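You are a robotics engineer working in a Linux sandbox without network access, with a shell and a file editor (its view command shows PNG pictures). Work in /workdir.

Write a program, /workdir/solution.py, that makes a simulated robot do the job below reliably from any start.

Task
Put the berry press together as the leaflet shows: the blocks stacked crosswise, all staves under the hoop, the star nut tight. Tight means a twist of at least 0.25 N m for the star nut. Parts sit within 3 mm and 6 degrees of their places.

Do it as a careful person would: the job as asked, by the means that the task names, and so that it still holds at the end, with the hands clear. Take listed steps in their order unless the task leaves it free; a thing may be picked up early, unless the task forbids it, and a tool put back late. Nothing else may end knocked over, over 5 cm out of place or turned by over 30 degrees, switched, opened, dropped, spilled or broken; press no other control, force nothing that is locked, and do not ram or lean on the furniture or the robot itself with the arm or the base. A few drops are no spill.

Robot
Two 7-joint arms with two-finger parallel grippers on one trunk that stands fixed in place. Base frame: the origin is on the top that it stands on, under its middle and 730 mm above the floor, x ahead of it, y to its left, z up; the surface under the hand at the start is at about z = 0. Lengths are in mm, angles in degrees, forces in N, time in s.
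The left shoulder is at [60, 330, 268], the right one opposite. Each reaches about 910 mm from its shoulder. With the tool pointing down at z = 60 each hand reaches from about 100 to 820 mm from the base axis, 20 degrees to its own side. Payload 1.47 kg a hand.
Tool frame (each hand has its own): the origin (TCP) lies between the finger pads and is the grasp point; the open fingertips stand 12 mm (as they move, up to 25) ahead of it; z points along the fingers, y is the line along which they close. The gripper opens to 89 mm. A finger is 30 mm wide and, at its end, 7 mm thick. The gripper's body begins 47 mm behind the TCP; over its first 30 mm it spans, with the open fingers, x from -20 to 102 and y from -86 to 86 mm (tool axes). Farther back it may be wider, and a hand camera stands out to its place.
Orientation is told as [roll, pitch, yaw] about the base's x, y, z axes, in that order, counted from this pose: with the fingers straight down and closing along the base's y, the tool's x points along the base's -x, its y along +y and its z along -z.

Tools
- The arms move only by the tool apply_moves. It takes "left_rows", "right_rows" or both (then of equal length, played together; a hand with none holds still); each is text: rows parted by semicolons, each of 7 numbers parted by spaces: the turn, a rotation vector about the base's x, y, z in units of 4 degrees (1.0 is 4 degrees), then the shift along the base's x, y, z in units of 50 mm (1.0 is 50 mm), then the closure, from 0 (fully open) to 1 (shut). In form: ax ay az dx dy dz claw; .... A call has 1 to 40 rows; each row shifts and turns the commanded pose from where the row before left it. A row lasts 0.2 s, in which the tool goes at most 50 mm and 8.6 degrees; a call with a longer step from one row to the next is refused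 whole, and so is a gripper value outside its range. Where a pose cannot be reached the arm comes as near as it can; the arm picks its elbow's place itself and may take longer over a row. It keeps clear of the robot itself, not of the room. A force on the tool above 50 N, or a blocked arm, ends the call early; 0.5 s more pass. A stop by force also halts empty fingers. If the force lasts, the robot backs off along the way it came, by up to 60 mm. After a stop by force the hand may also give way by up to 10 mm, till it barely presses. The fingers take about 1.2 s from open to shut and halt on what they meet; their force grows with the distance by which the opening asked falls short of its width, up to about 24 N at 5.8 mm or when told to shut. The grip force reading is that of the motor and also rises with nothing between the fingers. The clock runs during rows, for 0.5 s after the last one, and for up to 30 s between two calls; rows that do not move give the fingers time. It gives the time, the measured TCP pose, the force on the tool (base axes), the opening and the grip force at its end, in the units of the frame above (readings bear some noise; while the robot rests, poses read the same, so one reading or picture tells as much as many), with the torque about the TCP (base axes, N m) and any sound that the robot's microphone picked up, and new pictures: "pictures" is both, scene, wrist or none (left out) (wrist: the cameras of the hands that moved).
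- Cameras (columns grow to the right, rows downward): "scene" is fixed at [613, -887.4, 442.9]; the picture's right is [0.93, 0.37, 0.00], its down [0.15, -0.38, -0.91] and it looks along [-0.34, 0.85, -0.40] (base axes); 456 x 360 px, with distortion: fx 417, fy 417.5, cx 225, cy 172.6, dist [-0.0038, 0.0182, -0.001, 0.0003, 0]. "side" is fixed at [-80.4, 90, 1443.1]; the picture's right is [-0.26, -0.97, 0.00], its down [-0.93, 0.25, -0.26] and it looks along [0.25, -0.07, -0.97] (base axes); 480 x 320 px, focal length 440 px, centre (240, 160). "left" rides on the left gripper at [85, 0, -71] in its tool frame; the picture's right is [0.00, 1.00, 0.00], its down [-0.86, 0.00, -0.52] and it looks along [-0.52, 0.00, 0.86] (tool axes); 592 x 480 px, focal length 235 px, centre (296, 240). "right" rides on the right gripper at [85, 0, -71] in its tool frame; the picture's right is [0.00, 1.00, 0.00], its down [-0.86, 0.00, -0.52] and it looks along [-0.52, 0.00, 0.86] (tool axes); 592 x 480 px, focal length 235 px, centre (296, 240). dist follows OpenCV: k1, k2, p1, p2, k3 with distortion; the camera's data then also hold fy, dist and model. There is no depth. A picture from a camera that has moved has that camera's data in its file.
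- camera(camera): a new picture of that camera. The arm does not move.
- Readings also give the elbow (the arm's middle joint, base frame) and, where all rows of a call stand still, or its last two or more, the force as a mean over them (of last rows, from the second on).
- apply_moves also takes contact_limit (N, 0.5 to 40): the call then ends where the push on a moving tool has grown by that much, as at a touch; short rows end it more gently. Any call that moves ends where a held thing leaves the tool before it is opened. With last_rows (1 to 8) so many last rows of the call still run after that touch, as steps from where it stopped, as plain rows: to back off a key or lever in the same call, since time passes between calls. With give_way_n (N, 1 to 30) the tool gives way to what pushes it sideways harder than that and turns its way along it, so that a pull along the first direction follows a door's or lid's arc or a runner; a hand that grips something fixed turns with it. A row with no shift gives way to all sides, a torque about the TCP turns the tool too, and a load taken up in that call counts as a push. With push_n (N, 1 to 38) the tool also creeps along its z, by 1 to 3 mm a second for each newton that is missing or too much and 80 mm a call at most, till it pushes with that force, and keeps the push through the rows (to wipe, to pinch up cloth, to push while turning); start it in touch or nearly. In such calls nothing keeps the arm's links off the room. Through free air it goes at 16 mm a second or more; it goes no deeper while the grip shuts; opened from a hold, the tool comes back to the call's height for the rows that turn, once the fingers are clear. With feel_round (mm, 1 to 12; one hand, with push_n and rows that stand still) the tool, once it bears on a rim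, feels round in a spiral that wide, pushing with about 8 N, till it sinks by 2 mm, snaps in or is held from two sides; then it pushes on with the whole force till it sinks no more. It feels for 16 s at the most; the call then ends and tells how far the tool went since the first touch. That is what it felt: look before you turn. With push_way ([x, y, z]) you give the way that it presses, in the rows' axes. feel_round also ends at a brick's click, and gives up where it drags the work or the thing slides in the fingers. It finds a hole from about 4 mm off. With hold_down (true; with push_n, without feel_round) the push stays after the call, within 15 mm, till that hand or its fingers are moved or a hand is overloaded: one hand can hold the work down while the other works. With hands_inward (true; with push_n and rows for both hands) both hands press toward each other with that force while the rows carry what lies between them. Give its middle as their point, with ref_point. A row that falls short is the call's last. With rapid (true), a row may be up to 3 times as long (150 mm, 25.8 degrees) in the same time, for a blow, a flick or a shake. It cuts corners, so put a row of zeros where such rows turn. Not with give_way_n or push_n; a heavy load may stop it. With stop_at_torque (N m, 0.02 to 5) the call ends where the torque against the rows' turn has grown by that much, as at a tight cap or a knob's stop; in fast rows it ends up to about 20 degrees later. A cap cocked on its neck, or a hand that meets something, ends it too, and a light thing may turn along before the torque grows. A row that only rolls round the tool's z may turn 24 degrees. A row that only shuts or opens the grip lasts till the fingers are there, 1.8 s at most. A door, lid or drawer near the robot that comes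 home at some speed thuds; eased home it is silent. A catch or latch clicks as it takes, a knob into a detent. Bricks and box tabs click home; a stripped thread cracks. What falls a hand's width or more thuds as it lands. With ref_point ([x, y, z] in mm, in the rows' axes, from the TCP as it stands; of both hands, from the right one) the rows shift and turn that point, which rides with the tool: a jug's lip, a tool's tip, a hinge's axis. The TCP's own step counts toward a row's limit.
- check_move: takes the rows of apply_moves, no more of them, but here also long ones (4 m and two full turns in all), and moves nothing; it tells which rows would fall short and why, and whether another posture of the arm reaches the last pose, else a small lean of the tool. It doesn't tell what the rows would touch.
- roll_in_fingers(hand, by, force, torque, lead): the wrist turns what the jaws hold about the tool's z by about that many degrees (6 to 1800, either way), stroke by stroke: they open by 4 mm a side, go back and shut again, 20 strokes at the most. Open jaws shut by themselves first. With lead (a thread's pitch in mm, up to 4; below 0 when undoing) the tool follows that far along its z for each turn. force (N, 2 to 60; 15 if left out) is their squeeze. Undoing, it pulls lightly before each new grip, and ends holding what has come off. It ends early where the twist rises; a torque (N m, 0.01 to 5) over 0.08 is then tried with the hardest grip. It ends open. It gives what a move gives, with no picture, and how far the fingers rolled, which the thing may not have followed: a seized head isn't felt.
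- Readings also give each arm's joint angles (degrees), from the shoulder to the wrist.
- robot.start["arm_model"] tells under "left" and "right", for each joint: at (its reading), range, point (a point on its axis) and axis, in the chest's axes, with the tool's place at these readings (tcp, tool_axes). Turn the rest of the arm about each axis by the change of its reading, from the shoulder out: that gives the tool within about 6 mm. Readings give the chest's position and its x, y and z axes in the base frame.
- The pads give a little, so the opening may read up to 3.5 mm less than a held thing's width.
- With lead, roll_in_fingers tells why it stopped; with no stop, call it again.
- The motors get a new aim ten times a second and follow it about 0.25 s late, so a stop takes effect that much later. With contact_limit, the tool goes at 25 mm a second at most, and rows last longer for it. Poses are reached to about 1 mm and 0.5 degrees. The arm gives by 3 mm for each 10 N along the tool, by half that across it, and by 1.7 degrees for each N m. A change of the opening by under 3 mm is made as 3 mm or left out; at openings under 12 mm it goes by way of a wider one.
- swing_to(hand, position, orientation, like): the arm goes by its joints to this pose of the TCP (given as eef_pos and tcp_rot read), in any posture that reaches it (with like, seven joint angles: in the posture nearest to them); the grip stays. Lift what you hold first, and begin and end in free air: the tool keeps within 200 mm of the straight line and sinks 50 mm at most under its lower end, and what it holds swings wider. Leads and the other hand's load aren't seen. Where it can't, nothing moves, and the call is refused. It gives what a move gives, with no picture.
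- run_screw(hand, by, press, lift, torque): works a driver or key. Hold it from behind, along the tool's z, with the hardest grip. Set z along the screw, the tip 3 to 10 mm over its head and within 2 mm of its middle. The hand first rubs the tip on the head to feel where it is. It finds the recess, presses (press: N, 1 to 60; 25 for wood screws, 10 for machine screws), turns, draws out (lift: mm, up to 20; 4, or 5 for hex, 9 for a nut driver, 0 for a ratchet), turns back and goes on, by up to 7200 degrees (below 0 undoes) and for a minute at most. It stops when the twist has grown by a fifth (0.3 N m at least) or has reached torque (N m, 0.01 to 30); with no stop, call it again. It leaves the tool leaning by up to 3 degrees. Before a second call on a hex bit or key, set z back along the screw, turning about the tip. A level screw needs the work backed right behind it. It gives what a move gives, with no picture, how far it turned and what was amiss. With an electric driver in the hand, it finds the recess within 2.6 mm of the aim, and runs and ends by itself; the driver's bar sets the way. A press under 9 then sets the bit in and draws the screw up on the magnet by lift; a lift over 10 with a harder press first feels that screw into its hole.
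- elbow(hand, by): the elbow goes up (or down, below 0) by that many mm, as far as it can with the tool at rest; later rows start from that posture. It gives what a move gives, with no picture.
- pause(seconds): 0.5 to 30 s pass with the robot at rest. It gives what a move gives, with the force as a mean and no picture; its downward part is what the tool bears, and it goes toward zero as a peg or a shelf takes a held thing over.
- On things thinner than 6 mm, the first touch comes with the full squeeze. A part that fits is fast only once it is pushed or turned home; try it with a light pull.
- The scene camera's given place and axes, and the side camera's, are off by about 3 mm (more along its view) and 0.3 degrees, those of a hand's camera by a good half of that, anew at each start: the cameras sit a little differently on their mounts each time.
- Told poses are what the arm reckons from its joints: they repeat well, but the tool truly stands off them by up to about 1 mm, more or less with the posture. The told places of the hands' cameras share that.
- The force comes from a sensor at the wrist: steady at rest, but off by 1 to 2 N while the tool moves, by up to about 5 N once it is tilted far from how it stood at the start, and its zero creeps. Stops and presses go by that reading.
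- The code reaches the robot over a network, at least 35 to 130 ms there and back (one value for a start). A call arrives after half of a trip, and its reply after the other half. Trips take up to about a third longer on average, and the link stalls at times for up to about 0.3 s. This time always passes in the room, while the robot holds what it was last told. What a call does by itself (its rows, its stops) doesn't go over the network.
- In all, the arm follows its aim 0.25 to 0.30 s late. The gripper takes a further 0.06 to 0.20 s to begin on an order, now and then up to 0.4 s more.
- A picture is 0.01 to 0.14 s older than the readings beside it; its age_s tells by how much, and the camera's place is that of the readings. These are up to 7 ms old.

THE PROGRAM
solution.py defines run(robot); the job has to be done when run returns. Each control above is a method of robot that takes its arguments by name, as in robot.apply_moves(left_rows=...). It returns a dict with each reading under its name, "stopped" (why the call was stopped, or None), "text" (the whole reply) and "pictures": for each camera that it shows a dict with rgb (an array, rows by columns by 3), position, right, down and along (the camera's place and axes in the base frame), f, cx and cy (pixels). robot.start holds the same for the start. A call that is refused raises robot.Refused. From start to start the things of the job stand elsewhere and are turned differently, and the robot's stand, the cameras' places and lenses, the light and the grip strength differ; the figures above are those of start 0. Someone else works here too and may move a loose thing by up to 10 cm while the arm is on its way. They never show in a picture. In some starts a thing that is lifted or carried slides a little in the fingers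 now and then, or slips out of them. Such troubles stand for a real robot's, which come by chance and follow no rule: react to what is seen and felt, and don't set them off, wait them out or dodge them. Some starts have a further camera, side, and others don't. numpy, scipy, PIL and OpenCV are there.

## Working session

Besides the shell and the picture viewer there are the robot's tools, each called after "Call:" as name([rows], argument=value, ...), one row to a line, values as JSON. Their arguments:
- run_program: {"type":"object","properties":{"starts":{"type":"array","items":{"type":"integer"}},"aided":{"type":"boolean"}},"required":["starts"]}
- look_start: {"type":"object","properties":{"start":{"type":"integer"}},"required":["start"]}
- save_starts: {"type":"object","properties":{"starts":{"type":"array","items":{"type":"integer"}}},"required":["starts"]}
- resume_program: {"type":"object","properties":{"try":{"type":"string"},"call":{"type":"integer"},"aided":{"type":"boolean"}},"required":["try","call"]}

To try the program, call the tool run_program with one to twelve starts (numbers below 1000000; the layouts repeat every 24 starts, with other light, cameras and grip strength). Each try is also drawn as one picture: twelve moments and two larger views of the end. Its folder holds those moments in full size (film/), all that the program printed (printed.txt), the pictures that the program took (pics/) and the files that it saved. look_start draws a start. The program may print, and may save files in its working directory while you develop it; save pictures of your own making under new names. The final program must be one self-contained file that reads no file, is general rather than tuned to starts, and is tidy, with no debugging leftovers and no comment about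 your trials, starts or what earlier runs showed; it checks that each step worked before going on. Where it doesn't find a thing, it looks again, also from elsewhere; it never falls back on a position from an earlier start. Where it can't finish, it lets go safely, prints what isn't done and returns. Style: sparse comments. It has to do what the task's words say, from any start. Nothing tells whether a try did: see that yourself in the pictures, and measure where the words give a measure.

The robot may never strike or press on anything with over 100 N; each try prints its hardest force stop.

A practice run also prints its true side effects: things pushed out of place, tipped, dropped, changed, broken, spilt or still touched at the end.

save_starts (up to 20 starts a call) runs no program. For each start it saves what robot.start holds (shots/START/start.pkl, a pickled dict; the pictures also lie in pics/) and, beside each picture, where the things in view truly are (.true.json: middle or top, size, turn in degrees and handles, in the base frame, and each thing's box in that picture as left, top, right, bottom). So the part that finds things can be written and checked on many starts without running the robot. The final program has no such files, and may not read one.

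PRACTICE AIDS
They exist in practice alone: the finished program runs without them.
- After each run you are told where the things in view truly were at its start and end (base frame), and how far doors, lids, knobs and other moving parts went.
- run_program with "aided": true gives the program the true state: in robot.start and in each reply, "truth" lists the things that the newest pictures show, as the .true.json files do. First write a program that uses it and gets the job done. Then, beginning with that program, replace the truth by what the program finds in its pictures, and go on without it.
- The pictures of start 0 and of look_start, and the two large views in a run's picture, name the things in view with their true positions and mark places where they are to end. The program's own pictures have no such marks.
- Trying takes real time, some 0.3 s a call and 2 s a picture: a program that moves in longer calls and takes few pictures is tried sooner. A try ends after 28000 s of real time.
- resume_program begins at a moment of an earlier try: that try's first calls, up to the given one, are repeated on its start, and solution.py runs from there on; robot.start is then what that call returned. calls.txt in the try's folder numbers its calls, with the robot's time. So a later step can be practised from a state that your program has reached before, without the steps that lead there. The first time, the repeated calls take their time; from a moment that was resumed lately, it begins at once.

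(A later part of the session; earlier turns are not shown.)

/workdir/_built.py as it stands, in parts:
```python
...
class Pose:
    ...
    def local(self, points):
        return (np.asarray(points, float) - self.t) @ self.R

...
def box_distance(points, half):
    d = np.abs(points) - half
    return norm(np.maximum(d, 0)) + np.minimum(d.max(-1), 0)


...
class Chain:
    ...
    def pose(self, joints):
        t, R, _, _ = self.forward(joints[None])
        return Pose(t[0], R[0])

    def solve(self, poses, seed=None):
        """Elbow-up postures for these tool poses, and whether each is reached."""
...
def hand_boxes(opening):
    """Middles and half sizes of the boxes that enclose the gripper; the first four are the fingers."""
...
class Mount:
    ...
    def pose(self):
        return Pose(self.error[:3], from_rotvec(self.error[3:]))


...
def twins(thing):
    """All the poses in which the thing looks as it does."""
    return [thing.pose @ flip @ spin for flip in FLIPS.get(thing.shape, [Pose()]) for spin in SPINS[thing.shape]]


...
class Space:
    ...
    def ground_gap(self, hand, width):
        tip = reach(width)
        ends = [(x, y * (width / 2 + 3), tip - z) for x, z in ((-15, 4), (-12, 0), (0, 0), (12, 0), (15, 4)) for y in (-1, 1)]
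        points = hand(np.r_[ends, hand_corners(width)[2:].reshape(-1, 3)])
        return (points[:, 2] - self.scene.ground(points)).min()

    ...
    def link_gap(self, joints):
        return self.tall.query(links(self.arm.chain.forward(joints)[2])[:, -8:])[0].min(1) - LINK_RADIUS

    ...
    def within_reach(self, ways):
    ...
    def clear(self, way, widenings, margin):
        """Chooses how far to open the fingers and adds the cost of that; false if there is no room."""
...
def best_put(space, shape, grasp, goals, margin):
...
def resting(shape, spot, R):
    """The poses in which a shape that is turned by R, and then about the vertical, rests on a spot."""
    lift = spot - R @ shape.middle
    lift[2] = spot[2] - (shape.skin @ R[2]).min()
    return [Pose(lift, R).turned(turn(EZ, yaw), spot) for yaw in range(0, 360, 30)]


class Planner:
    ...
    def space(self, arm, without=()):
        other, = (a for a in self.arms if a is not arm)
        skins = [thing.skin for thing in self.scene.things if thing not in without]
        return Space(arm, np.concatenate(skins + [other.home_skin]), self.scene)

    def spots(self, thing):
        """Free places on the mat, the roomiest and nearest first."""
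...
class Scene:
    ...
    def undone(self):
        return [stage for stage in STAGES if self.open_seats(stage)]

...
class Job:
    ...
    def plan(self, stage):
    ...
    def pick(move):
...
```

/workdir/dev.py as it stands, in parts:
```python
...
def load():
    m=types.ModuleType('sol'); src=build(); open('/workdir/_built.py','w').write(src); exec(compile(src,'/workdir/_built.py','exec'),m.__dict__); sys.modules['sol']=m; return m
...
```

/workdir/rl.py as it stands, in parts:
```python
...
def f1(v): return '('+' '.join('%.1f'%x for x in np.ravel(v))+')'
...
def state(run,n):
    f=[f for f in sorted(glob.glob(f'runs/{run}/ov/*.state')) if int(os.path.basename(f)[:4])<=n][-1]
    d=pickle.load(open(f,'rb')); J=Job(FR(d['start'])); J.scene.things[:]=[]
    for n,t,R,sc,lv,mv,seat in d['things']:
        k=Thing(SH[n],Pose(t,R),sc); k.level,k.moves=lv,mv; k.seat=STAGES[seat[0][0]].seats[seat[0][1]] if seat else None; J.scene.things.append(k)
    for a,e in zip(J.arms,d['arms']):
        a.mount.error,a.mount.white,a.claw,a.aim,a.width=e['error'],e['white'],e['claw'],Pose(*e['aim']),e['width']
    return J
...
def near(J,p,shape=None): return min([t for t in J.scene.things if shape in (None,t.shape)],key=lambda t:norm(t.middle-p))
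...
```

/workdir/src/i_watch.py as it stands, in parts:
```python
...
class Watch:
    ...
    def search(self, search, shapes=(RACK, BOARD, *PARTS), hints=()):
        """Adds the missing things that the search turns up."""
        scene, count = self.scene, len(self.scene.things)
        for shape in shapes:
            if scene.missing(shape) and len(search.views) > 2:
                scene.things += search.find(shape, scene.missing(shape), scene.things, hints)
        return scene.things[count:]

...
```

View /workdir/v/a.png

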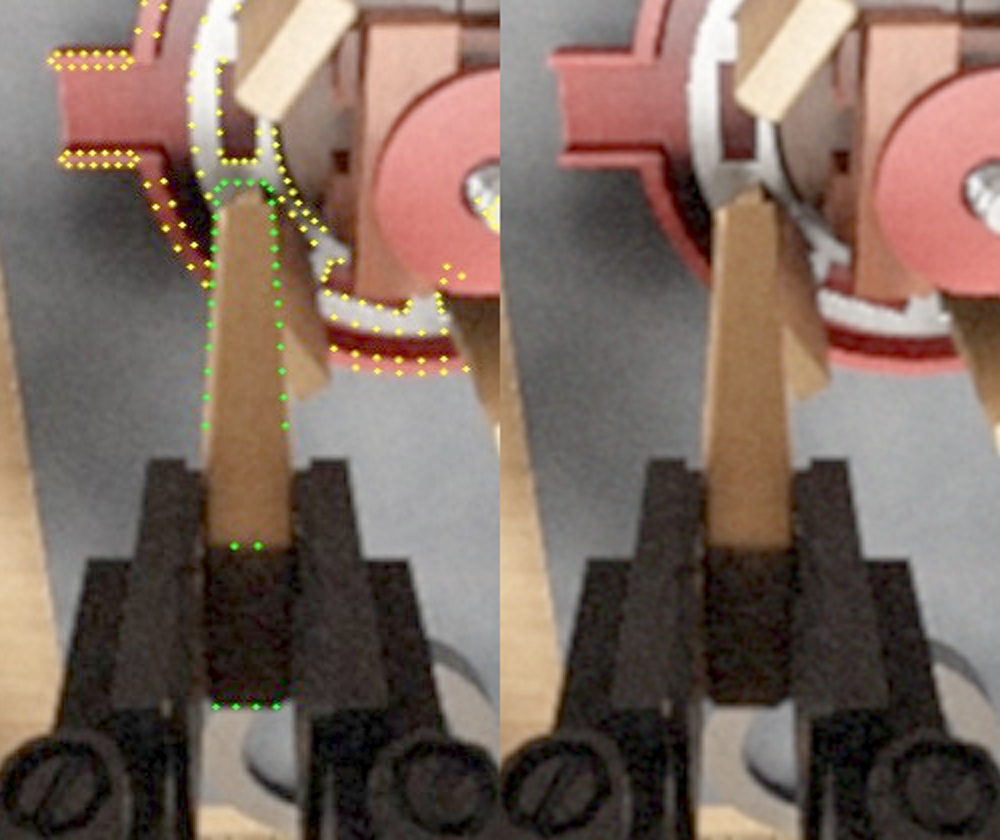

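```bash
cd /workdir; grep -H " load " runs/0{2,3}*/log.txt | python3 -c "
import sys,re
for l in sys.stdin:
    m=re.search(r'in hand \(([^)]*)\) \(([^)]*)\)',l)
    if not m: continue
    d=[float(x) for x in m[1].split()]; r=[float(x) for x in m[2].split()]
    if abs(r[1])>1.2 or max(map(abs,d))>3.2: print(l.strip().replace('/log.txt','').replace('runs/','')[:170])
" | tail -70
```

```text
022_start0: 284   473  427    load block (341.7 -97.6 196.9) y0.0 t2.5 sc0.55L in hand (-0.4 0.2 0.7) (-0.1 2.3 -0.0) ERR(0.7 0.4 -0.1) true y-180.0 t0
023_start0: 194   331  319    load block (338.9 -99.1 77.0) y-179.4 t8.4 sc0.46L in hand (2.6 -0.0 -1.4) (-0.4 8.3 0.0) ERR(-0.1 -2.1 -3.0) true y1.0 t0
023_start0: 216   365  361    load block (338.8 -95.1 179.1) y-1.3 t4.2 sc0.31 in hand (1.8 0.0 2.2) (-0.9 4.3 2.5) ERR(-0.2 -0.1 -2.9) true y-4.0 t3
023_start0: 218   370  367    load block (339.6 -82.6 76.3) y-0.0 t9.1 sc0.27 in hand (13.2 -0.3 4.5) (0.5 9.0 0.2) ERR(-0.4 13.4 -4.7) true y-2.0 t7
023_start0: 220   372  370    load block (340.8 -80.4 85.9) y-1.2 t20.3 sc0.22 in hand (15.6 -0.0 -6.3) (-0.4 20.2 1.3)
023_start0: 222   373  372    load block (340.0 -91.6 71.9) y-0.6 t18.8 sc0.18 in hand (5.5 -0.1 4.9) (-0.4 18.9 0.8)
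023_start1: 111   168  136    load strainer (339.9 -74.8 171.6) y-75.0 t0.3 sc0.57L in hand (-2.8 0.8 5.4) (0.2 0.5 0.2) ERR(-1.1 1.2 0.6) true y-98.0 t1
023_start1: 448   704  718    load stave (370.9 71.0 77.3) y150.3 t5.7 sc0.56L in hand (7.1 -0.1 -7.5) (0.1 -5.7 -0.5) ERR(6.9 -4.0 7.3) true y-30.0 t0
023_start1: 540   857  923    load stave (371.1 71.8 76.5) y150.6 t5.2 sc0.53L in hand (6.6 -0.4 -6.6) (0.4 -5.1 -0.7) ERR(6.1 -3.2 6.5) true y-30.0 t0
023_start1: 670  1072 1181    load stave (372.4 72.0 78.0) y151.3 t5.8 sc0.56L in hand (7.8 -0.5 -7.7) (0.7 -5.7 -1.2) ERR(7.4 -4.0 7.0) true y-30.0 t0
023_start1: 708  1128 1255    load stave (371.0 70.8 217.6) y149.5 t2.6 sc0.54L in hand (7.6 0.2 0.5) (-0.6 -2.6 0.6) ERR(8.0 -4.2 14.6) true y-30.0 t1
023_start1: 723  1157 1302    load stave (364.7 75.6 214.0) y150.3 t3.1 sc0.58L in hand (-0.5 -0.3 4.1) (0.4 -3.1 -0.4) ERR(7.7 -4.4 10.0) true y-30.0 t3
024_start1: 378   666  592    load stave (391.4 -111.1 103.6) y-126.2 t0.1 sc0.47L in hand (0.3 -0.1 4.3) (0.0 -0.0 -0.1)
025_start1: 396   695  249    load stave (286.9 -36.8 214.9) y-125.5 t0.3 sc0.44L in hand (-0.5 -0.2 3.6) (-0.0 0.1 -0.1) ERR(-1.1 -0.8 -4.1) true y-126.0 t0
025_start1: 443   781  373    load stave (365.3 165.3 57.3) y119.9 t0.1 sc0.37L in hand (11.0 -0.1 6.4) (-0.0 -0.0 -0.1) ERR(0.3 -0.7 -13.7) true y120.0 t180
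025_start1: 445   782  375    load stave (365.2 164.8 57.6) y119.9 t0.1 sc0.31L in hand (11.0 -0.1 6.0) (-0.0 0.0 -0.0)
025_start1: 447   784  377    load stave (365.3 165.3 58.5) y120.2 t0.4 sc0.24L in hand (10.0 0.1 5.6) (0.0 -0.0 0.1)
027_start2: 403   620  592    load stave (358.0 -14.8 212.4) y161.8 t0.2 sc0.38L in hand (-0.2 0.3 6.3) (-0.0 0.0 0.3) ERR(-1.0 -0.8 -1.6) true y-18.0 t0
027_start2: 444   690  678    load stave (275.7 -75.4 212.7) y90.4 t0.1 sc0.50L in hand (-0.1 -0.3 4.3) (0.0 -0.0 -0.2) ERR(-0.3 -0.4 -0.3) true y-90.0 t0
027_start2: 484   765  759    load stave (403.0 -74.5 104.0) y90.0 t0.2 sc0.45L in hand (-0.1 -0.0 4.3) (0.0 0.0 -0.0)
031_start3: 304   514  497    load block (228.2 250.8 163.9) y62.5 t32.3 sc0.60L in hand (-16.8 0.1 6.7) (1.4 -32.4 -1.2) ERR(-1.8 0.8 -0.1) true y63.0 t32
031_start7: 133   209  264    load strainer (341.2 -74.1 172.2) y44.9 t0.3 sc0.59L in hand (-2.8 0.0 4.4) (-0.0 0.1 -0.1) ERR(0.2 -0.1 0.2) true y113.0 t0
031_start7: 302   514  545    load block (360.9 -74.9 176.2) y-90.2 t0.1 sc0.61L in hand (0.4 -0.2 4.1) (-0.0 0.1 0.3) ERR(-0.1 0.1 -0.8) true y90.0 t0
031_start7: 518   893  986    load stave (320.1 -135.3 206.3) y161.9 t0.2 sc0.50L in hand (-0.2 -0.1 10.9) (-0.0 -0.0 -0.0) ERR(0.1 0.7 -1.7) true y162.0 t1
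031_start7: 614  1052 1171    load stave (319.6 -14.3 206.1) y-161.9 t0.3 sc0.48L in hand (-0.3 -0.3 11.7) (0.0 0.0 -0.2)
031_start9: 476   748  746    load stave (341.6 114.8 103.4) y126.3 t0.2 sc0.48 in hand (-0.1 -0.1 4.1) (-0.0 0.0 -0.0) ERR(-0.4 1.8 -1.6) true y-54.0 t0
031_start9: 530   838  849    load stave (354.7 77.5 212.5) y90.4 t0.2 sc0.37L in hand (-0.1 -0.1 5.8) (0.0 0.0 -0.1) ERR(0.7 -2.5 1.5) true y-90.0 t0
032_start10: 403   659  651    load block (195.3 233.0 161.1) y29.9 t4.1 sc0.53L in hand (-14.5 -0.2 14.5) (-0.0 -4.1 -0.2) ERR(-0.7 -1.0 -0.9) true y30.0 t9
032_start10: 643  1064 1097    load stave (309.1 -86.6 199.6) y-162.2 t0.3 sc0.52L in hand (0.2 0.2 18.0) (-0.0 0.0 0.1)
032_start10: 662  1096 1139    load stave (238.2 12.4 206.3) y-126.3 t0.2 sc0.46L in hand (-0.3 0.2 12.1) (-0.0 -0.0 0.1)
032_start10: 682  1129 1182    load stave (237.6 -64.2 210.7) y125.8 t0.4 sc0.55 in hand (0.4 0.1 7.4) (0.0 0.1 0.1) ERR(-0.4 0.8 -2.3) true y126.0 t1
032_start3: 755   986  927    load block (228.9 250.5 164.6) y60.4 t31.7 sc0.49L in hand (-16.7 0.0 6.0) (-0.0 -31.7 -0.1) ERR(-1.1 0.5 -0.4) true y63.0 t32
032_start8: 367   649  633    load block (227.3 195.2 172.3) y-0.1 t30.7 sc0.53 in hand (-8.8 -0.0 4.7) (-0.0 -30.7 -0.1) ERR(0.3 0.2 -0.7) true y0.0 t32
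032_start9: 399   642  636    load stave (343.2 110.5 205.9) y126.0 t4.4 sc0.54L in hand (1.5 -0.2 12.4) (0.0 3.9 -0.1) ERR(0.2 0.5 0.9) true y126.0 t5
032_start9: 476   774  781    load stave (354.7 77.2 202.9) y90.2 t0.2 sc0.50L in hand (0.1 -0.4 15.7) (-0.1 -0.1 -0.3) ERR(0.7 1.2 -2.1) true y90.0 t2
033_start15: 465   779 1003    load stave (359.9 -35.8 214.7) y-162.2 t0.4 sc0.51L in hand (0.1 0.1 4.4) (-0.0 0.0 0.1)
033_start15: 522   883 1172    load stave (278.1 26.8 211.2) y-90.2 t3.5 sc0.47L in hand (2.6 -0.0 6.7) (-0.0 3.6 0.0) ERR(0.1 3.8 0.2) true y90.0 t1
033_start16: 552   999 1333    load stave (364.9 105.2 212.8) y-29.9 t0.3 sc0.42L in hand (-5.1 0.1 2.6) (0.0 0.1 0.3)
033_start16: 593  1079 1440    load stave (361.1 106.2 216.7) y59.8 t7.6 sc0.47 in hand (0.8 0.2 4.6) (-0.0 7.8 0.6)
033_start21: 220   359  424    load block (339.6 46.5 180.1) y0.2 t4.0 sc0.58L in hand (3.3 -0.1 3.3) (-0.0 -3.7 0.2) ERR(0.6 0.5 0.1) true y-180.0 t3
033_start21: 282   473  559    load block (273.8 213.8 177.8) y120.0 t0.2 sc0.57 in hand (6.1 -0.4 4.9) (0.0 0.0 -0.0) ERR(-1.2 -1.2 0.8) true y-60.0 t10
033_start22: 309   571  707    load block (338.2 122.7 170.1) y124.3 t90.2 sc0.52L in hand (-8.1 0.3 4.5) (0.1 -20.4 0.4) ERR(0.2 -0.3 1.1) true y-57.0 t92
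033_start3: 271   466  563    load block (229.7 251.9 164.1) y60.4 t35.4 sc0.48L in hand (-17.4 -0.3 6.2) (-0.1 -35.4 -0.3) ERR(-0.3 0.9 1.1) true y63.0 t35
```

```bash
cd /workdir; ./lg 033_start21 310 320 all | cut -c1-190; ./lg 033_start21 332 340 all | cut -c1-190;  ./lg 033_start4 492 530 all | cut -c1-190 | grep -v "CHECK [lr]"
```

```text
 310   519  621    refine block (360.7 23.8 94.8) y-89.9 t0.1 sc0.57L moved (-1.3 -1.0 0.0) 0.0 ERR(0.7 -1.2 -0.2) true y-90.0 t0 True
 310   519  621    press moved (-0.3 -0.0 0.0) 0.02 (340.2 24.5 8.2 -0.0 0.0 -0.0)
 310   519  621   CHECK block (360.7 23.8 94.8) y-89.9 t0.1 sc0.57L seated (0.9 0.1) ERR(0.7 -1.2 -0.2) true y-90.0 t0 
 310   519  654 PLAN upper blocks 33.1s block (154.4 287.6 11.0) y94.4 t90.0 sc0.72L left ASIDE to (224.9 284.7 18.9) gap -0.1 10.6 cost 40.9 2.0 5.8 w 26 op 35 38 tilt 40 40
 311   550  675       . apply r (360.2 24.2 193.0) (-0.3 0.3 -179.8) F (-0.7 -0.2 -0.4) op 86.0 j7 50 
 312   552  678       . swing r (269.4 -470.0 350.3) (0.0 0.0 79.9) F (-0.7 -0.2 -0.3) op 86.0 j7 66 
 313   554  679       . apply l (269.9 469.7 350.2) (-0.1 0.0 -80.1) F (0.0 -0.3 -0.1) op 34.6 j7 66 
 314   557  681       . swing l (157.7 250.9 198.6) (0.0 -39.9 94.3) F (-1.1 0.9 -0.7) op 34.6 j7 -19 
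 317   562  686       . apply l (156.9 251.2 80.8) (0.0 -39.8 94.5) F (-1.1 0.6 -0.6) op 34.6 j7 -13 
 318   562  687    refine block (154.2 287.5 11.0) y-85.3 t90.0 sc0.71L moved (-0.2 -0.2 0.0) 0.3 ERR(0.2 -0.5 -0.0) true y95.0 t90 
 319   566  691       . apply l (157.5 250.2 36.6) (0.0 -39.8 94.5) F (-1.2 -0.2 0.1) op 34.6 j7 -10 stopped in row 12 (left hand): TOUCH
 319   566  691 TROUBLE could not make out or take hold of: block
 319   566  691 FIND [array([154.18, 287.46,  10.99])]
 320   567  694       . apply l (157.1 250.9 196.6) (0.1 -39.8 94.5) F (-1.1 0.5 -0.6) op 34.6 j7 -20 
 332   579  706 SURVEY  ['(-0.6 -1.5 -0.1 -0.6 -0.4 -0.7)', '(0.7 -0.8 -0.4 -0.0 -0.1 0.3)'] missing []
 332   579  706      block (154.3 287.9 11.0) y-85.4 t90.0 sc0.76L ERR(0.3 -0.1 -0.0) true y95.0 t90
 332   579  737 PLAN upper blocks 31.0s block (154.3 287.9 11.0) y-85.4 t90.0 sc0.76L left ASIDE to (224.9 284.7 18.9) gap -0.1 30.0 cost 43.3 2.0 8.0 w 26 op 35 38 tilt 40 40
 333   611  759       . apply l (469.0 270.0 242.9) (0.0 11.9 -0.1) F (0.1 -0.3 0.0) op 34.9 j7 153 
 334   615  763       . swing l (157.5 251.7 198.9) (0.2 40.0 -85.0) F (-1.1 0.8 -0.7) op 34.9 j7 160 
 337   620  769       . apply l (157.1 251.4 81.0) (0.3 40.0 -85.0) F (-1.0 0.7 -0.5) op 34.9 j7 166 
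 338   620  770    refine block (153.3 288.5 11.0) y95.1 t90.0 sc0.66L moved (-1.0 0.6 -0.0) 0.5 ERR(-0.7 0.5 -0.0) true y95.0 t90 
 339   624  775       . apply l (156.1 251.4 35.9) (0.3 39.9 -85.0) F (-1.0 0.1 -0.1) op 34.9 j7 170 stopped in row 13 (left hand): TOUCH
 339   624  775 TROUBLE could not make out or take hold of: block
 339   624  775 FIND [array([153.32, 288.45,  10.99])]
 340   625  777       . apply l (155.9 252.1 196.4) (0.0 39.9 -84.8) F (-0.7 0.6 -1.3) op 34.9 j7 159 
 492   873 1151    refine stave (289.5 -111.9 86.2) y123.2 t0.1 sc0.50L moved (0.3 0.4 -0.0) 2.9 ERR(1.5 1.1 0.2) true y-54.0 t0 True
 492   873 1151    press moved (-0.0 -0.1 0.0) 0.04 (340.8 -74.4 8.0 0.1 0.0 0.1)
 492   873 1151   CHECK stave (289.5 -111.9 86.2) y123.2 t0.1 sc0.50L seated (0.5 2.9) ERR(1.5 1.1 0.2) true y-54.0 t0 
 492   873 1314 PLAN staves 162.8s stave (575.7 264.0 15.3) y14.0 t90.0 sc0.70L left ASIDE to (364.7 265.7 58.1) gap -0.8 30.0 cost 59.7 2.0 9.3 w 12 op 21 24 tilt 29 60
 493   905 1334       . apply l (288.3 -112.5 188.3) (0.1 -0.1 125.6) F (-0.8 -0.6 -0.5) op 20.8 j7 10 
 494   907 1335       . swing l (447.0 14.5 333.9) (0.4 -14.8 145.1) F (-1.3 -0.5 -1.0) op 20.8 j7 5 
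 495   909 1337       . swing l (269.6 470.1 349.7) (0.1 -0.1 -80.0) F (-0.8 -0.3 -0.5) op 20.8 j7 66 
 496   912 1340       . swing l (613.2 253.4 201.9) (-0.1 -30.0 164.9) F (-1.7 -0.8 0.2) op 20.8 j7 -6 
 499   918 1344       . apply l (612.4 254.3 83.1) (0.0 -30.1 165.0) F (-1.2 -0.9 -1.0) op 20.8 j7 -5 
 500   918 1345    refine stave (576.8 264.4 15.3) y-105.6 t90.0 sc0.63L moved (1.1 0.3 0.0) 0.4 ERR(0.8 1.4 -0.7) true y128.0 t90 
 501   921 1348       . apply l (614.4 254.4 40.0) (0.0 -30.1 165.0) F (-1.4 -1.0 -1.4) op 20.8 j7 -5 stopped in row 13 (left hand): TOUCH
 501   921 1348 TROUBLE could not make out or take hold of: stave
 501   921 1348 FIND [array([576.79, 264.36,  15.28])]
 502   923 1349       . apply l (613.7 254.0 197.0) (0.0 -30.0 165.0) F (-1.3 -1.2 -1.5) op 20.8 j7 -6 
 504   929 1354       . apply l (468.9 409.4 243.9) (-0.1 11.8 0.1) F (-1.4 -0.8 -0.7) op 20.8 j7 -143 
 505   931 1355       . apply l (469.1 410.3 243.5) (-0.1 11.9 0.2) F (-1.0 -0.8 -0.8) op 88.8 j7 -143 
 508   934 1358       . apply l (567.0 411.3 230.6) (0.0 25.0 0.0) F (-1.1 -0.9 -1.0) op 88.8 j7 -155 
 511   936 1360       . apply l (567.3 270.4 230.5) (0.1 25.0 0.0) F (-1.5 -0.8 -1.0) op 88.8 j7 -140 
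 514   938 1362       . apply l (567.6 130.6 230.0) (0.0 25.0 0.0) F (-1.2 -0.8 -0.8) op 88.8 j7 -132 
 515   938 1364 SURVEY  ['(-1.3 -0.5 -3.8 0.5 0.8 -0.7)', '(0.5 0.9 -0.7 -0.1 1.3 1.7)'] missing []
 515   938 1364      stave (575.2 264.1 15.4) y138.1 t90.0 sc0.72L ERR(-0.8 1.1 -0.6) true y128.0 t90
 515   938 1364      stave (577.3 293.2 6.0) y-97.9 t90.0 sc0.75L ERR(-0.7 0.2 -0.0) true y82.0 t90
 515   938 1517 PLAN staves 153.0s stave (575.2 264.1 15.4) y138.1 t90.0 sc0.72L left ASIDE to (364.7 265.7 58.1) gap -0.4 30.0 cost 60.9 2.0 9.1 w 12 op 21 24 tilt 29 60
 516   971 1541       . apply l (568.0 129.7 230.1) (0.0 25.0 0.0) F (-1.4 -0.9 -0.9) op 20.8 j7 -132 
 517   975 1545       . swing l (496.4 186.4 273.9) (-2.7 -38.5 172.7) F (-1.4 -1.1 -1.2) op 20.8 j7 25 
 518   979 1548       . swing l (612.3 254.6 201.5) (-0.1 30.2 -14.7) F (-1.4 -1.0 -0.9) op 20.8 j7 172 
 521   984 1553       . apply l (612.3 254.6 84.0) (-0.1 30.2 -14.8) F (-1.4 -1.0 -1.0) op 20.8 j7 172 
 522   984 1554    refine stave (575.7 264.7 15.4) y-43.2 t90.0 sc0.68L moved (0.5 0.6 0.0) 0.6 ERR(-0.3 1.7 -0.6) true y128.0 t90 
 523   988 1557       . apply l (612.5 255.1 33.6) (-0.1 30.1 -15.3) F (-1.5 -1.0 -1.0) op 20.8 j7 171 
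 524   989 1559       . apply l (612.6 255.1 33.8) (-0.1 30.1 -15.3) F (-1.3 -0.9 -1.1) op 12.0 j7 171 
 525   992 1564       . apply l (612.1 254.9 201.9) (-0.1 30.1 -15.3) F (-1.3 -1.1 -1.5) op 12.0 j7 170 
 526   996 1570       . swing l (373.4 281.9 256.2) (0.2 -59.8 -120.1) F (-1.3 -0.6 -1.4) op 12.0 j7 34 
 528   996 1571    load stave (364.3 265.8 217.8) y-119.9 t0.3 sc0.49L in hand (0.1 0.0 0.3) (-0.0 0.0 0.1) ERR(0.3 -0.2 -1.2) true y-120.0 t0
 529  1003 1580       . apply l (374.2 281.7 108.5) (0.0 -59.7 -120.0) F (-1.2 -0.7 -1.4) op 12.0 j7 21 
 530  1003 1581    load stave (364.7 265.7 69.9) y-119.9 t0.2 sc0.41L in hand (0.1 -0.2 0.2) (-0.0 0.0 -0.1) ERR(-0.3 -0.3 -1.1) true y-120.0 t0
```

```bash
cd /workdir; cat > /tmp/a.py <<'E'
import sys; sys.path.insert(0,'/workdir')
from rl import *
J=state('033_start21',310)
t=near(J,vec(154,288,11),BLOCK)
for o in J.scene.things:
    d=cKDTree(o.skin).query(t.skin)[0].min()
    if d<100: print(o.shape.name,f1(o.middle),'%.1f'%d)
hand=Pose((157.5,250.2,36.6),Rotation.from_euler('xyz',(0,-39.8,94.5),degrees=True).as_matrix()@DOWN)
mi,ha=hand_boxes(34.6)
for o in J.scene.things:
    g=[box_distance(hand.local(o.skin)-m,h).min() for m,h in zip(mi,ha)]
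    if min(g)<20: print(o.shape.name,np.argmin(g),min(g))
print(J.planner.space(J.arms[0],[t]).ground_gap(hand,34.6))
E
python3 /tmp/a.py; cat t_top.py | head -30
```

```text
stand (22.0 0.0 165.0) 14.9
mat (345.1 24.8 8.0) 11.4
block (154.4 287.6 11.0) 0.0
mat 0 1.5829275558761438
block 1 4.118365689397809
7.958027718021768
from t_plan import *
def top(J,f='v/top.png',c=None,r=None):
    s=1.0 if c is None else 450/r; c=vec(340,0) if c is None else np.array(c,float)
    W,Hh=(1200,900) if r is None else (900,900)
    im=np.full((Hh,W,3),255,np.uint8)
    P=np.concatenate([t.skin for t in J.scene.things]); P=P[np.argsort(P[:,2])]
    col=cv2.applyColorMap(np.clip(P[:,2]*2,0,255).astype(np.uint8)[:,None],cv2.COLORMAP_JET)[:,0]
    for p,k in zip(P,col):
        cv2.circle(im,(int(W/2-(p[1]-c[1])*s),int(Hh/2-(p[0]-c[0])*s)),max(1,int(s)),tuple(int(x) for x in k),-1)
    cv2.imwrite(f,im)
if __name__=='__main__':
    J=go(int(sys.argv[1]),False,True); top(J)
    for t in J.scene.parts:
        if not t.seat and t.shape is J.scene.undone()[0].shape: print(desc(t))
```

View /workdir/runs/033_start21/ov/0318_refine.jpg

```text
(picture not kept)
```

```bash
cd /workdir; cat > /tmp/a.py <<'E'
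import sys; sys.path.insert(0,'/workdir')
from rl import *
J=state('033_start21',310)
t=near(J,vec(154,288,11),BLOCK)
for arm in J.arms:
  sp=J.planner.space(arm,[t])
  for g in GRASPS[BLOCK]:
    ways=sp.ways(twins(t),g,BLOCK)
    if not ways: continue
    high, high_ok = arm.chain.solve([way.top for way in ways])
    low, low_ok = arm.chain.solve([way.hand for way in ways], high)
    gaps=sp.link_gap(low)
    for w,h,l,a,b,gp in zip(ways,high,low,high_ok,low_ok,gaps):
        G=[sp.gap(w.hand,g.width,min(89,g.width+e)) for e in (22,15,9)]
        if max(G)>-3 and arm.name=='left' or max(G)>0: print(arm.name,g.width,f1(g.pose.t),'dir',f1(w.hand.R[:,2]),'cam %.1f'%w.hand.R[2,0],a,b,'j4 %.0f %.0f'%(h[3],l[3]),'link %.0f'%gp,f1(G))
E
python3 /tmp/a.py | head -70
```

```text
left 74 (0.0 -12.4 7.2) dir (-0.5 -0.0 -0.9) cam -0.5 True True j4 160 176 link -5 (6.6 6.6 6.7)
left 74 (0.0 13.7 13.7) dir (-0.7 -0.1 -0.7) cam 0.7 True True j4 153 162 link 53 (3.5 3.5 3.6)
left 74 (0.0 -16.7 9.7) dir (-0.5 -0.0 -0.9) cam -0.5 True True j4 160 175 link -3 (6.6 6.6 6.9)
left 26 (-36.6 -19.8 0.0) dir (-0.0 0.6 -0.8) cam -0.6 True True j4 156 168 link 30 (-0.7 -2.8 -0.1)
left 26 (-28.8 -24.3 0.0) dir (-0.0 0.3 -0.9) cam -0.3 True False j4 164 177 link -8 (0.8 0.6 0.5)
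left 26 (-3.4 -19.8 0.0) dir (-0.0 0.6 -0.8) cam 0.6 True True j4 162 175 link 2 (-2.2 -0.1 0.6)
left 26 (-3.4 19.8 0.0) dir (-0.0 0.6 -0.8) cam -0.6 True True j4 162 175 link 2 (-2.2 -0.1 0.6)
left 26 (-28.8 24.3 0.0) dir (-0.0 0.3 -0.9) cam 0.3 True False j4 164 177 link -8 (0.8 0.6 0.5)
left 26 (-36.6 19.8 0.0) dir (-0.0 0.6 -0.8) cam 0.6 True True j4 156 168 link 30 (-0.7 -2.8 -0.1)
left 26 (-16.6 -19.8 0.0) dir (-0.0 0.6 -0.8) cam -0.6 True True j4 159 171 link 16 (-2.1 -1.3 1.4)
left 26 (-8.8 -24.3 0.0) dir (-0.0 0.3 -0.9) cam -0.3 True False j4 166 177 link -4 (-1.0 0.2 0.3)
left 26 (8.8 -24.3 0.0) dir (-0.0 0.3 -0.9) cam 0.3 True False j4 166 177 link -4 (-1.0 0.2 0.2)
left 26 (16.6 -19.8 0.0) dir (-0.0 0.6 -0.8) cam 0.6 True True j4 159 171 link 16 (-2.1 -1.3 1.4)
left 26 (16.6 19.8 0.0) dir (-0.0 0.6 -0.8) cam -0.6 True True j4 159 171 link 16 (-2.1 -1.3 1.4)
left 26 (8.8 24.3 0.0) dir (-0.0 0.3 -0.9) cam -0.3 True False j4 166 177 link -4 (-1.0 0.2 0.3)
left 26 (-8.8 24.3 0.0) dir (-0.0 0.3 -0.9) cam 0.3 True False j4 166 177 link -4 (-1.0 0.2 0.2)
left 26 (-16.6 19.8 0.0) dir (-0.0 0.6 -0.8) cam 0.6 True True j4 159 171 link 16 (-2.1 -1.3 1.4)
left 26 (3.4 -19.8 0.0) dir (-0.0 0.6 -0.8) cam -0.6 True True j4 162 175 link 2 (-2.2 -0.1 0.6)
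left 26 (28.8 -24.3 0.0) dir (-0.0 0.3 -0.9) cam 0.3 True False j4 164 177 link -8 (0.8 0.6 0.5)
left 26 (36.6 -19.8 0.0) dir (-0.0 0.6 -0.8) cam 0.6 True True j4 156 168 link 30 (-0.7 -2.8 -0.1)
left 26 (36.6 19.8 0.0) dir (-0.0 0.6 -0.8) cam -0.6 True True j4 156 168 link 30 (-0.7 -2.8 -0.1)
left 26 (28.8 24.3 0.0) dir (-0.0 0.3 -0.9) cam -0.3 True False j4 164 177 link -8 (0.8 0.6 0.5)
left 26 (3.4 19.8 0.0) dir (-0.0 0.6 -0.8) cam 0.6 True True j4 162 175 link 2 (-2.2 -0.1 0.6)
```

```bash
cd /workdir; grep -n "swing" runs/033_start21/calls.txt | sed -n 20,32p | cut -c1-260; grep -c . runs/033_start21/calls.txt; sed -n 160,176p runs/033_start21/calls.txt | cut -c1-200
```

```text
170:170 293.1 s swing_to
172:172 296.6 s swing_to
178:178 307.9 s swing_to
192:192 322.5 s swing_to
194:194 326.2 s swing_to
195:195 329.0 s swing_to
196:196 331.9 s swing_to
197:197 334.1 s swing_to
198:198 339.9 s swing_to
200:200 343.4 s swing_to
208:208 359.4 s swing_to
220:220 380.1 s swing_to
228:228 395.1 s swing_to
426
160 267.4 s apply_moves
161 268.7 s apply_moves
162 270.5 s apply_moves
163 270.6 s camera
164 274.7 s apply_moves
165 275.9 s apply_moves
166 278.8 s swing_to
167 281.5 s swing_to
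168 284.3 s swing_to
169 286.6 s swing_to
170 293.1 s swing_to
171 293.9 s apply_moves
172 296.6 s swing_to
173 296.7 s check_move
174 296.8 s camera
175 302.2 s apply_moves
176 302.3 s camera
```

```bash
cd /workdir; cat > /tmp/a.py <<'E'
import sys,re; sys.path.insert(0,'/workdir')
from rl import *
def col(hand,op=60):
    mi,ha=hand_boxes(op); out=[]
    for y in (330,-330):
        ax=np.c_[np.full(30,60),np.full(30,y),np.linspace(100,330,30)]
        d=np.array([box_distance(hand.local(ax)-m,h) for m,h in zip(mi,ha)])
        k=np.unravel_index(d.argmin(),d.shape); out.append((round(d.min(),1),int(k[0]),round(ax[k[1],2])))
    return min(out)
acc=[]
for f in glob.glob('runs/03*/log.txt'):
    for l in open(f):
        m=re.search(r'\. (swing|apply) (.) \(([^)]*)\) \(([^)]*)\).* op ([0-9.]+)',l)
        if m:
            t=[float(x) for x in m[3].split()]
            if t[0]>260: continue
            h=Pose(t,Rotation.from_euler('xyz',[float(x) for x in m[4].split()],degrees=True).as_matrix()@DOWN)
            acc.append((col(h,float(m[5])),m[1],m[2],t,f[5:16]))
acc.sort()
for a in [a for a in acc if a[1]=='swing'][:12]: print(a)
for a in [a for a in acc if a[1]=='apply'][:8]: print(a)
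for run,n in (('033_start21',163),('033_start3',167),('033_start22',187),('033_start22',197)):
    J=state(run,n); st=J.scene.undone()[0]; m=J.plan(st)
    print(run,n,m.arm.name,f1(m.pick.top.t),f1(m.pick.top.R[:,2]),col(m.pick.top),col(m.pick.hand),f1(m.pick.joints))
E
python3 /tmp/a.py | head -70
```

```text
((np.float64(74.0), 1, 187), 'swing', 'l', [80.1, 220.2, 196.2], '033_start3/')
((np.float64(74.2), 1, 187), 'swing', 'l', [79.9, 220.0, 196.3], '032_start3/')
((np.float64(75.0), 1, 187), 'swing', 'l', [80.9, 219.5, 196.3], '031_start3/')
((np.float64(76.4), 12, 314), 'swing', 'r', [176.7, -270.5, 205.4], '032_start8/')
((np.float64(80.0), 1, 187), 'swing', 'l', [81.0, 219.5, 196.5], '031_start3/')
((np.float64(80.1), 1, 187), 'swing', 'l', [80.8, 219.4, 195.9], '031_start3/')
((np.float64(80.2), 1, 187), 'swing', 'l', [80.8, 219.3, 196.0], '031_start3/')
((np.float64(80.3), 1, 187), 'swing', 'l', [81.0, 219.2, 196.1], '031_start3/')
((np.float64(80.4), 1, 187), 'swing', 'l', [81.2, 219.1, 196.1], '031_start3/')
((np.float64(80.5), 1, 187), 'swing', 'l', [80.8, 219.0, 196.1], '031_start3/')
((np.float64(80.5), 1, 187), 'swing', 'l', [80.9, 219.0, 196.3], '031_start3/')
((np.float64(80.7), 1, 187), 'swing', 'l', [81.1, 218.8, 196.2], '031_start3/')
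((np.float64(75.4), 12, 314), 'apply', 'r', [175.7, -271.1, 205.0], '032_start8/')
((np.float64(75.8), 12, 195), 'apply', 'r', [176.4, -271.2, 86.3], '032_start8/')
((np.float64(78.4), 1, 187), 'apply', 'l', [80.4, 221.2, 197.5], '032_start3/')
((np.float64(78.4), 3, 100), 'apply', 'l', [79.7, 220.0, 78.6], '033_start3/')
((np.float64(78.6), 3, 100), 'apply', 'l', [80.2, 219.9, 78.8], '032_start3/')
((np.float64(79.0), 3, 100), 'apply', 'l', [80.8, 219.9, 78.3], '031_start3/')
((np.float64(79.4), 1, 187), 'apply', 'l', [80.5, 220.2, 197.2], '031_start3/')
((np.float64(79.7), 1, 187), 'apply', 'l', [79.9, 219.9, 197.4], '033_start3/')
033_start21 163 left (163.1 -200.8 200.9) (0.0 -0.3 -1.0) (np.float64(120.7), 11, 290) (np.float64(121.4), 11, 116) (79.0 5.4 0.0 119.9 0.0 39.9 143.1)
033_start3 167 left (147.2 -180.4 204.2) (-0.1 -0.2 -1.0) (np.float64(127.8), 11, 290) (np.float64(126.7), 11, 124) (78.5 4.1 0.1 118.9 6.6 47.7 119.9)
033_start22 187 left (84.5 -151.5 197.1) (-0.5 -0.1 -0.9) (np.float64(120.2), 6, 235) (np.float64(125.9), 6, 100) (74.4 4.5 0.5 120.4 35.0 60.5 -109.6)
033_start22 197 left (84.5 -151.5 197.1) (-0.5 -0.1 -0.9) (np.float64(120.2), 6, 235) (np.float64(125.9), 6, 100) (74.4 4.5 0.5 120.4 35.0 60.5 -109.6)
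```

```bash
cd /workdir; cat > /tmp/a.py <<'E'
import sys,re; sys.path.insert(0,'/workdir')
from rl import *
J=state('033_start21',310)
t=near(J,vec(154,288,11),BLOCK); arm=J.arms[0]; sp=J.planner.space(arm,[t])
for g in GRASPS[BLOCK]:
    if g.width==74:
        for w in sp.within_reach(sp.ways(twins(t),g,BLOCK)):
            print(f1(g.pose.t),f1(w.hand.R[:,2]),w.cost,sp.clear(w,PICK_WIDENINGS,1),w.gap,f1(w.joints))
            for spot in J.planner.spots(t):
                print(spot,best_put(sp,BLOCK,g,resting(BLOCK,spot,np.eye(3)),3))
print([f1(np.r_[p.R[:,2]]) for p in twins(t)])
E
python3 /tmp/a.py | head -70
```

```text
['(1.0 0.1 -0.0)', '(1.0 0.1 -0.0)', '(-1.0 -0.1 0.0)', '(-1.0 -0.1 0.0)']
```

```bash
cd /workdir; cat > t_trace.py <<'E'
# t_trace.py NAMEPART RUN... : changes of the true pose of things near the press
import sys,glob,pickle,os,numpy as np
name=sys.argv[1]
for run in sys.argv[2:]:
    last=None; print('==',run)
    for f in sorted(glob.glob(f'runs/{run}/ov/*.view')):
        d=pickle.load(open(f,'rb')); P=[t for t in d['things'] if t[0]=='base']
        if not P: continue
        p=np.round((P[0][1][:2]-(340,-75))/50)*50+(340,-75)
        L=sorted((tuple(int(v) for v in np.r_[np.array(k['centre'][:2])-p,k['centre'][2],k['yaw'],k['tilt']]) for k in d['truth'] if name in k['name'] and np.hypot(*(np.array(k['centre'][:2])-p))<50 and k['centre'][2]<120))
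        if L and (last is None or any(l not in last for l in L)): print(os.path.basename(f)[:4],L); last=L
E
python3 t_trace.py plate 033_start16 033_start3 033_start4 033_start22 033_start15 033_start21; ./lg 033_start16 160 195 all | cut -c1-170 | grep -v "CHECK [lr]"
```

```text
== 033_start16
0144 [(26, -1, 71, -91, 0)]
0149 [(26, -1, 48, -92, 0)]
0166 [(-26, -1, 70, 91, 0), (26, -1, 48, -92, 0)]
0177 [(-27, -2, 48, 89, 0), (28, -1, 48, -97, 0)]
0212 [(-27, -2, 48, 89, 0), (28, -2, 48, -97, 0)]
0232 [(-27, -2, 48, 89, 0), (28, -2, 48, -96, 0)]
== 033_start3
0139 [(26, 1, 72, -90, 0)]
0144 [(26, 0, 48, -89, 0)]
0160 [(-26, 0, 71, 90, 0), (26, 0, 48, -89, 0)]
0165 [(-25, 2, 48, 90, 0), (26, 0, 48, -89, 0)]
0257 [(-25, 2, 48, 90, 0), (27, 0, 48, -89, 0)]
== 033_start4
0143 [(26, 0, 72, -91, 0)]
0147 [(26, 0, 48, -91, 0)]
0163 [(-27, 0, 71, 91, 1), (26, 0, 48, -91, 0)]
0168 [(-25, 0, 48, 90, 0), (26, 0, 48, -90, 0)]
== 033_start22
0142 [(26, 0, 72, -91, 0)]
0146 [(25, 0, 48, -91, 0)]
0162 [(-26, 1, 71, 89, 0), (25, 0, 48, -91, 0)]
0167 [(-25, 0, 48, 89, 0), (26, 0, 48, -91, 0)]
== 033_start15
0141 [(26, 0, 72, -89, 0)]
0145 [(26, 0, 48, -89, 0)]
0161 [(-26, 0, 71, 91, 0), (26, 0, 48, -89, 0)]
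0166 [(-26, 2, 48, 89, 0), (26, 0, 48, -89, 0)]
== 033_start21
0138 [(26, 1, 72, -90, 0)]
0143 [(25, 0, 48, -89, 0)]
0158 [(-26, 0, 71, 90, 0), (25, 0, 48, -89, 0)]
0163 [(-25, -1, 48, 91, 0), (26, 0, 48, -90, 0)]
 160   285  347       . apply l (379.3 268.9 200.4) (0.1 -11.9 57.6) F (-0.1 0.1 -0.5) op 46.8 j7 -97 
 161   288  351       . swing l (376.9 111.2 253.0) (0.3 5.8 163.1) F (0.1 -0.2 -1.2) op 46.8 j7 19 
 162   291  354       . swing l (315.2 -41.7 201.4) (-0.2 -12.0 -90.3) F (0.2 -0.6 -1.4) op 46.8 j7 135 
 164   291  355    load half plate (314.4 -75.6 176.8) y89.9 t0.3 sc0.47L in hand (-0.5 0.2 0.1) (-0.0 0.1 -0.1) ERR(0.4 0.4 -0.2) true y91.0 t0
 164   291  355    press moved (-0.4 -1.1 0.0) 0.03 (340.3 -75.6 8.0 -0.1 -0.1 -0.1)
 165   296  362       . apply l (315.1 -41.8 95.1) (0.2 -12.0 -90.4) F (0.1 -0.5 -1.4) op 46.8 j7 131 
 166   296  362    load half plate (314.2 -75.5 70.1) y89.7 t0.1 sc0.40L in hand (0.3 -0.2 0.3) (0.0 0.0 0.2) ERR(0.2 0.5 0.1) true y91.0 t0
 166   296  362    press moved (-0.1 0.0 0.0) 0.02 (340.2 -75.6 7.8 -0.0 -0.2 -0.1)
 167   300  371       . apply l (315.5 -42.3 82.0) (0.2 -12.0 -90.4) F (0.1 -0.5 -0.5) op 46.8 j7 131 stopped in row 14 (left hand): TOUCH
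 168   302  380       . apply l (315.5 -42.1 81.8) (0.7 -12.0 -90.6) F (0.0 -0.3 -0.7) op 46.8 j7 131 stopped in row 5 (left hand): TOUCH
 169   303  384       . apply l (315.5 -40.5 84.3) (0.2 -11.9 -90.5) F (0.2 -0.3 -1.6) op 46.8 j7 130 
 170   305  391       . apply l (315.4 -40.7 81.8) (0.6 -12.0 -90.6) F (0.1 -0.7 -0.6) op 46.8 j7 131 stopped in row 6 (left hand): TOUCH
 171   306  395       . apply l (315.0 -42.5 84.2) (0.1 -11.9 -90.5) F (0.1 -0.5 -1.6) op 46.8 j7 131 
 172   308  401       . apply l (315.5 -43.3 81.6) (0.6 -11.8 -90.5) F (0.1 -0.5 -0.9) op 46.8 j7 131 stopped in row 7 (left hand): TOUCH
 173   309  405       . apply l (313.5 -41.9 84.8) (0.2 -12.0 -90.5) F (0.3 -0.7 -1.5) op 46.8 j7 131 
 174   312  413       . apply l (314.2 -42.2 75.0) (0.2 -12.1 -90.4) F (0.9 -1.2 -0.6) op 46.8 j7 130 stopped in row 11 (left hand): TOUCH
 174   312  413   LOWER  calls 8 height 2.8 side (-1.4 0.0)
 175   313  418       . apply l (312.9 -41.9 75.3) (0.1 -12.0 -90.5) F (-1.1 0.1 0.6) op 60.5 j7 130 
 176   315  422       . apply l (314.1 -41.7 125.2) (0.3 -12.1 -90.4) F (0.0 -0.6 -1.6) op 60.5 j7 133 
 177   315  423    refine half plate (312.6 -77.0 47.3) y89.1 t0.2 sc0.54L moved (-0.8 -1.3 0.0) 0.8 ERR(-0.4 0.0 -0.7) true y89.0 t0 True
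 177   315  423    press moved (-0.3 0.1 0.0) 0.02 (339.9 -75.5 8.3 -0.1 -0.1 -0.1)
 178   317  424       . apply l (313.5 -41.7 196.1) (0.2 -12.1 -90.5) F (0.0 -0.7 -1.2) op 60.5 j7 135 
 180   323  429       . swing l (328.0 -73.7 238.0) (-0.2 -2.1 -9.9) F (0.0 -0.2 -0.6) op 60.5 j7 -132 
 181   324  430       . apply l (327.9 -73.8 238.1) (-0.2 -2.1 -9.9) F (0.0 -0.1 -0.8) op 88.5 j7 -132 
 184   329  434       . apply l (340.4 -63.6 237.9) (-0.2 -2.2 -89.9) F (0.0 -0.5 -0.5) op 88.8 j7 -175 
 187   333  438       . swing l (207.1 -43.4 224.4) (22.5 -10.1 39.3) F (0.7 0.3 1.4) op 88.5 j7 -59 
 188   336  440       . swing l (352.1 -73.0 238.2) (0.0 -2.1 -169.7) F (0.1 -0.4 -0.5) op 88.5 j7 63 
 192   340  443       . apply l (339.1 -126.4 219.5) (0.0 22.8 -89.8) F (0.4 -0.1 1.1) op 88.8 j7 155 
 193   340  444 AUDIT 4
 193   340  444    press moved (0.0 -0.2 0.0) 0.06 (340.0 -75.8 8.2 -0.1 -0.1 -0.1)
 193   340  444    refine half plate (367.4 -75.2 47.7) y-92.5 t0.1 sc0.53L moved (1.7 1.7 0.0) 0.8 ERR(-0.6 0.8 -0.3) true y-97.0 t0 True
 193   340  444    refine half plate (312.5 -76.9 47.3) y88.6 t0.2 sc0.62L moved (-0.8 -1.4 -0.0) 1.3 ERR(-0.5 0.1 -0.7) true y89.0 t0 True
 193   340  444   CHECK half plate (312.5 -76.9 47.3) y88.6 t0.2 sc0.62L seated (2.1 1.4) ERR(-0.5 0.1 -0.7) true y89.0 t0 
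 193   340  445 PLAN lower blocks 1.1s block (105.8 -96.6 12.9) y-63.2 t0.0 sc0.78L left final to (340.0 -54.8 71.1) gap 13.2 5.4 cost 3.8 0.0 5.2 w 74 op 89.0 86 tilt 30
 194   342  446       . apply l (339.2 -126.1 219.1) (-0.1 22.9 -90.1) F (0.5 0.0 0.9) op 88.5 j7 155 
 195   348  450       . swing l (111.9 -93.6 196.7) (0.1 30.1 26.8) F (1.4 -0.8 0.3) op 88.5 j7 -106 
```

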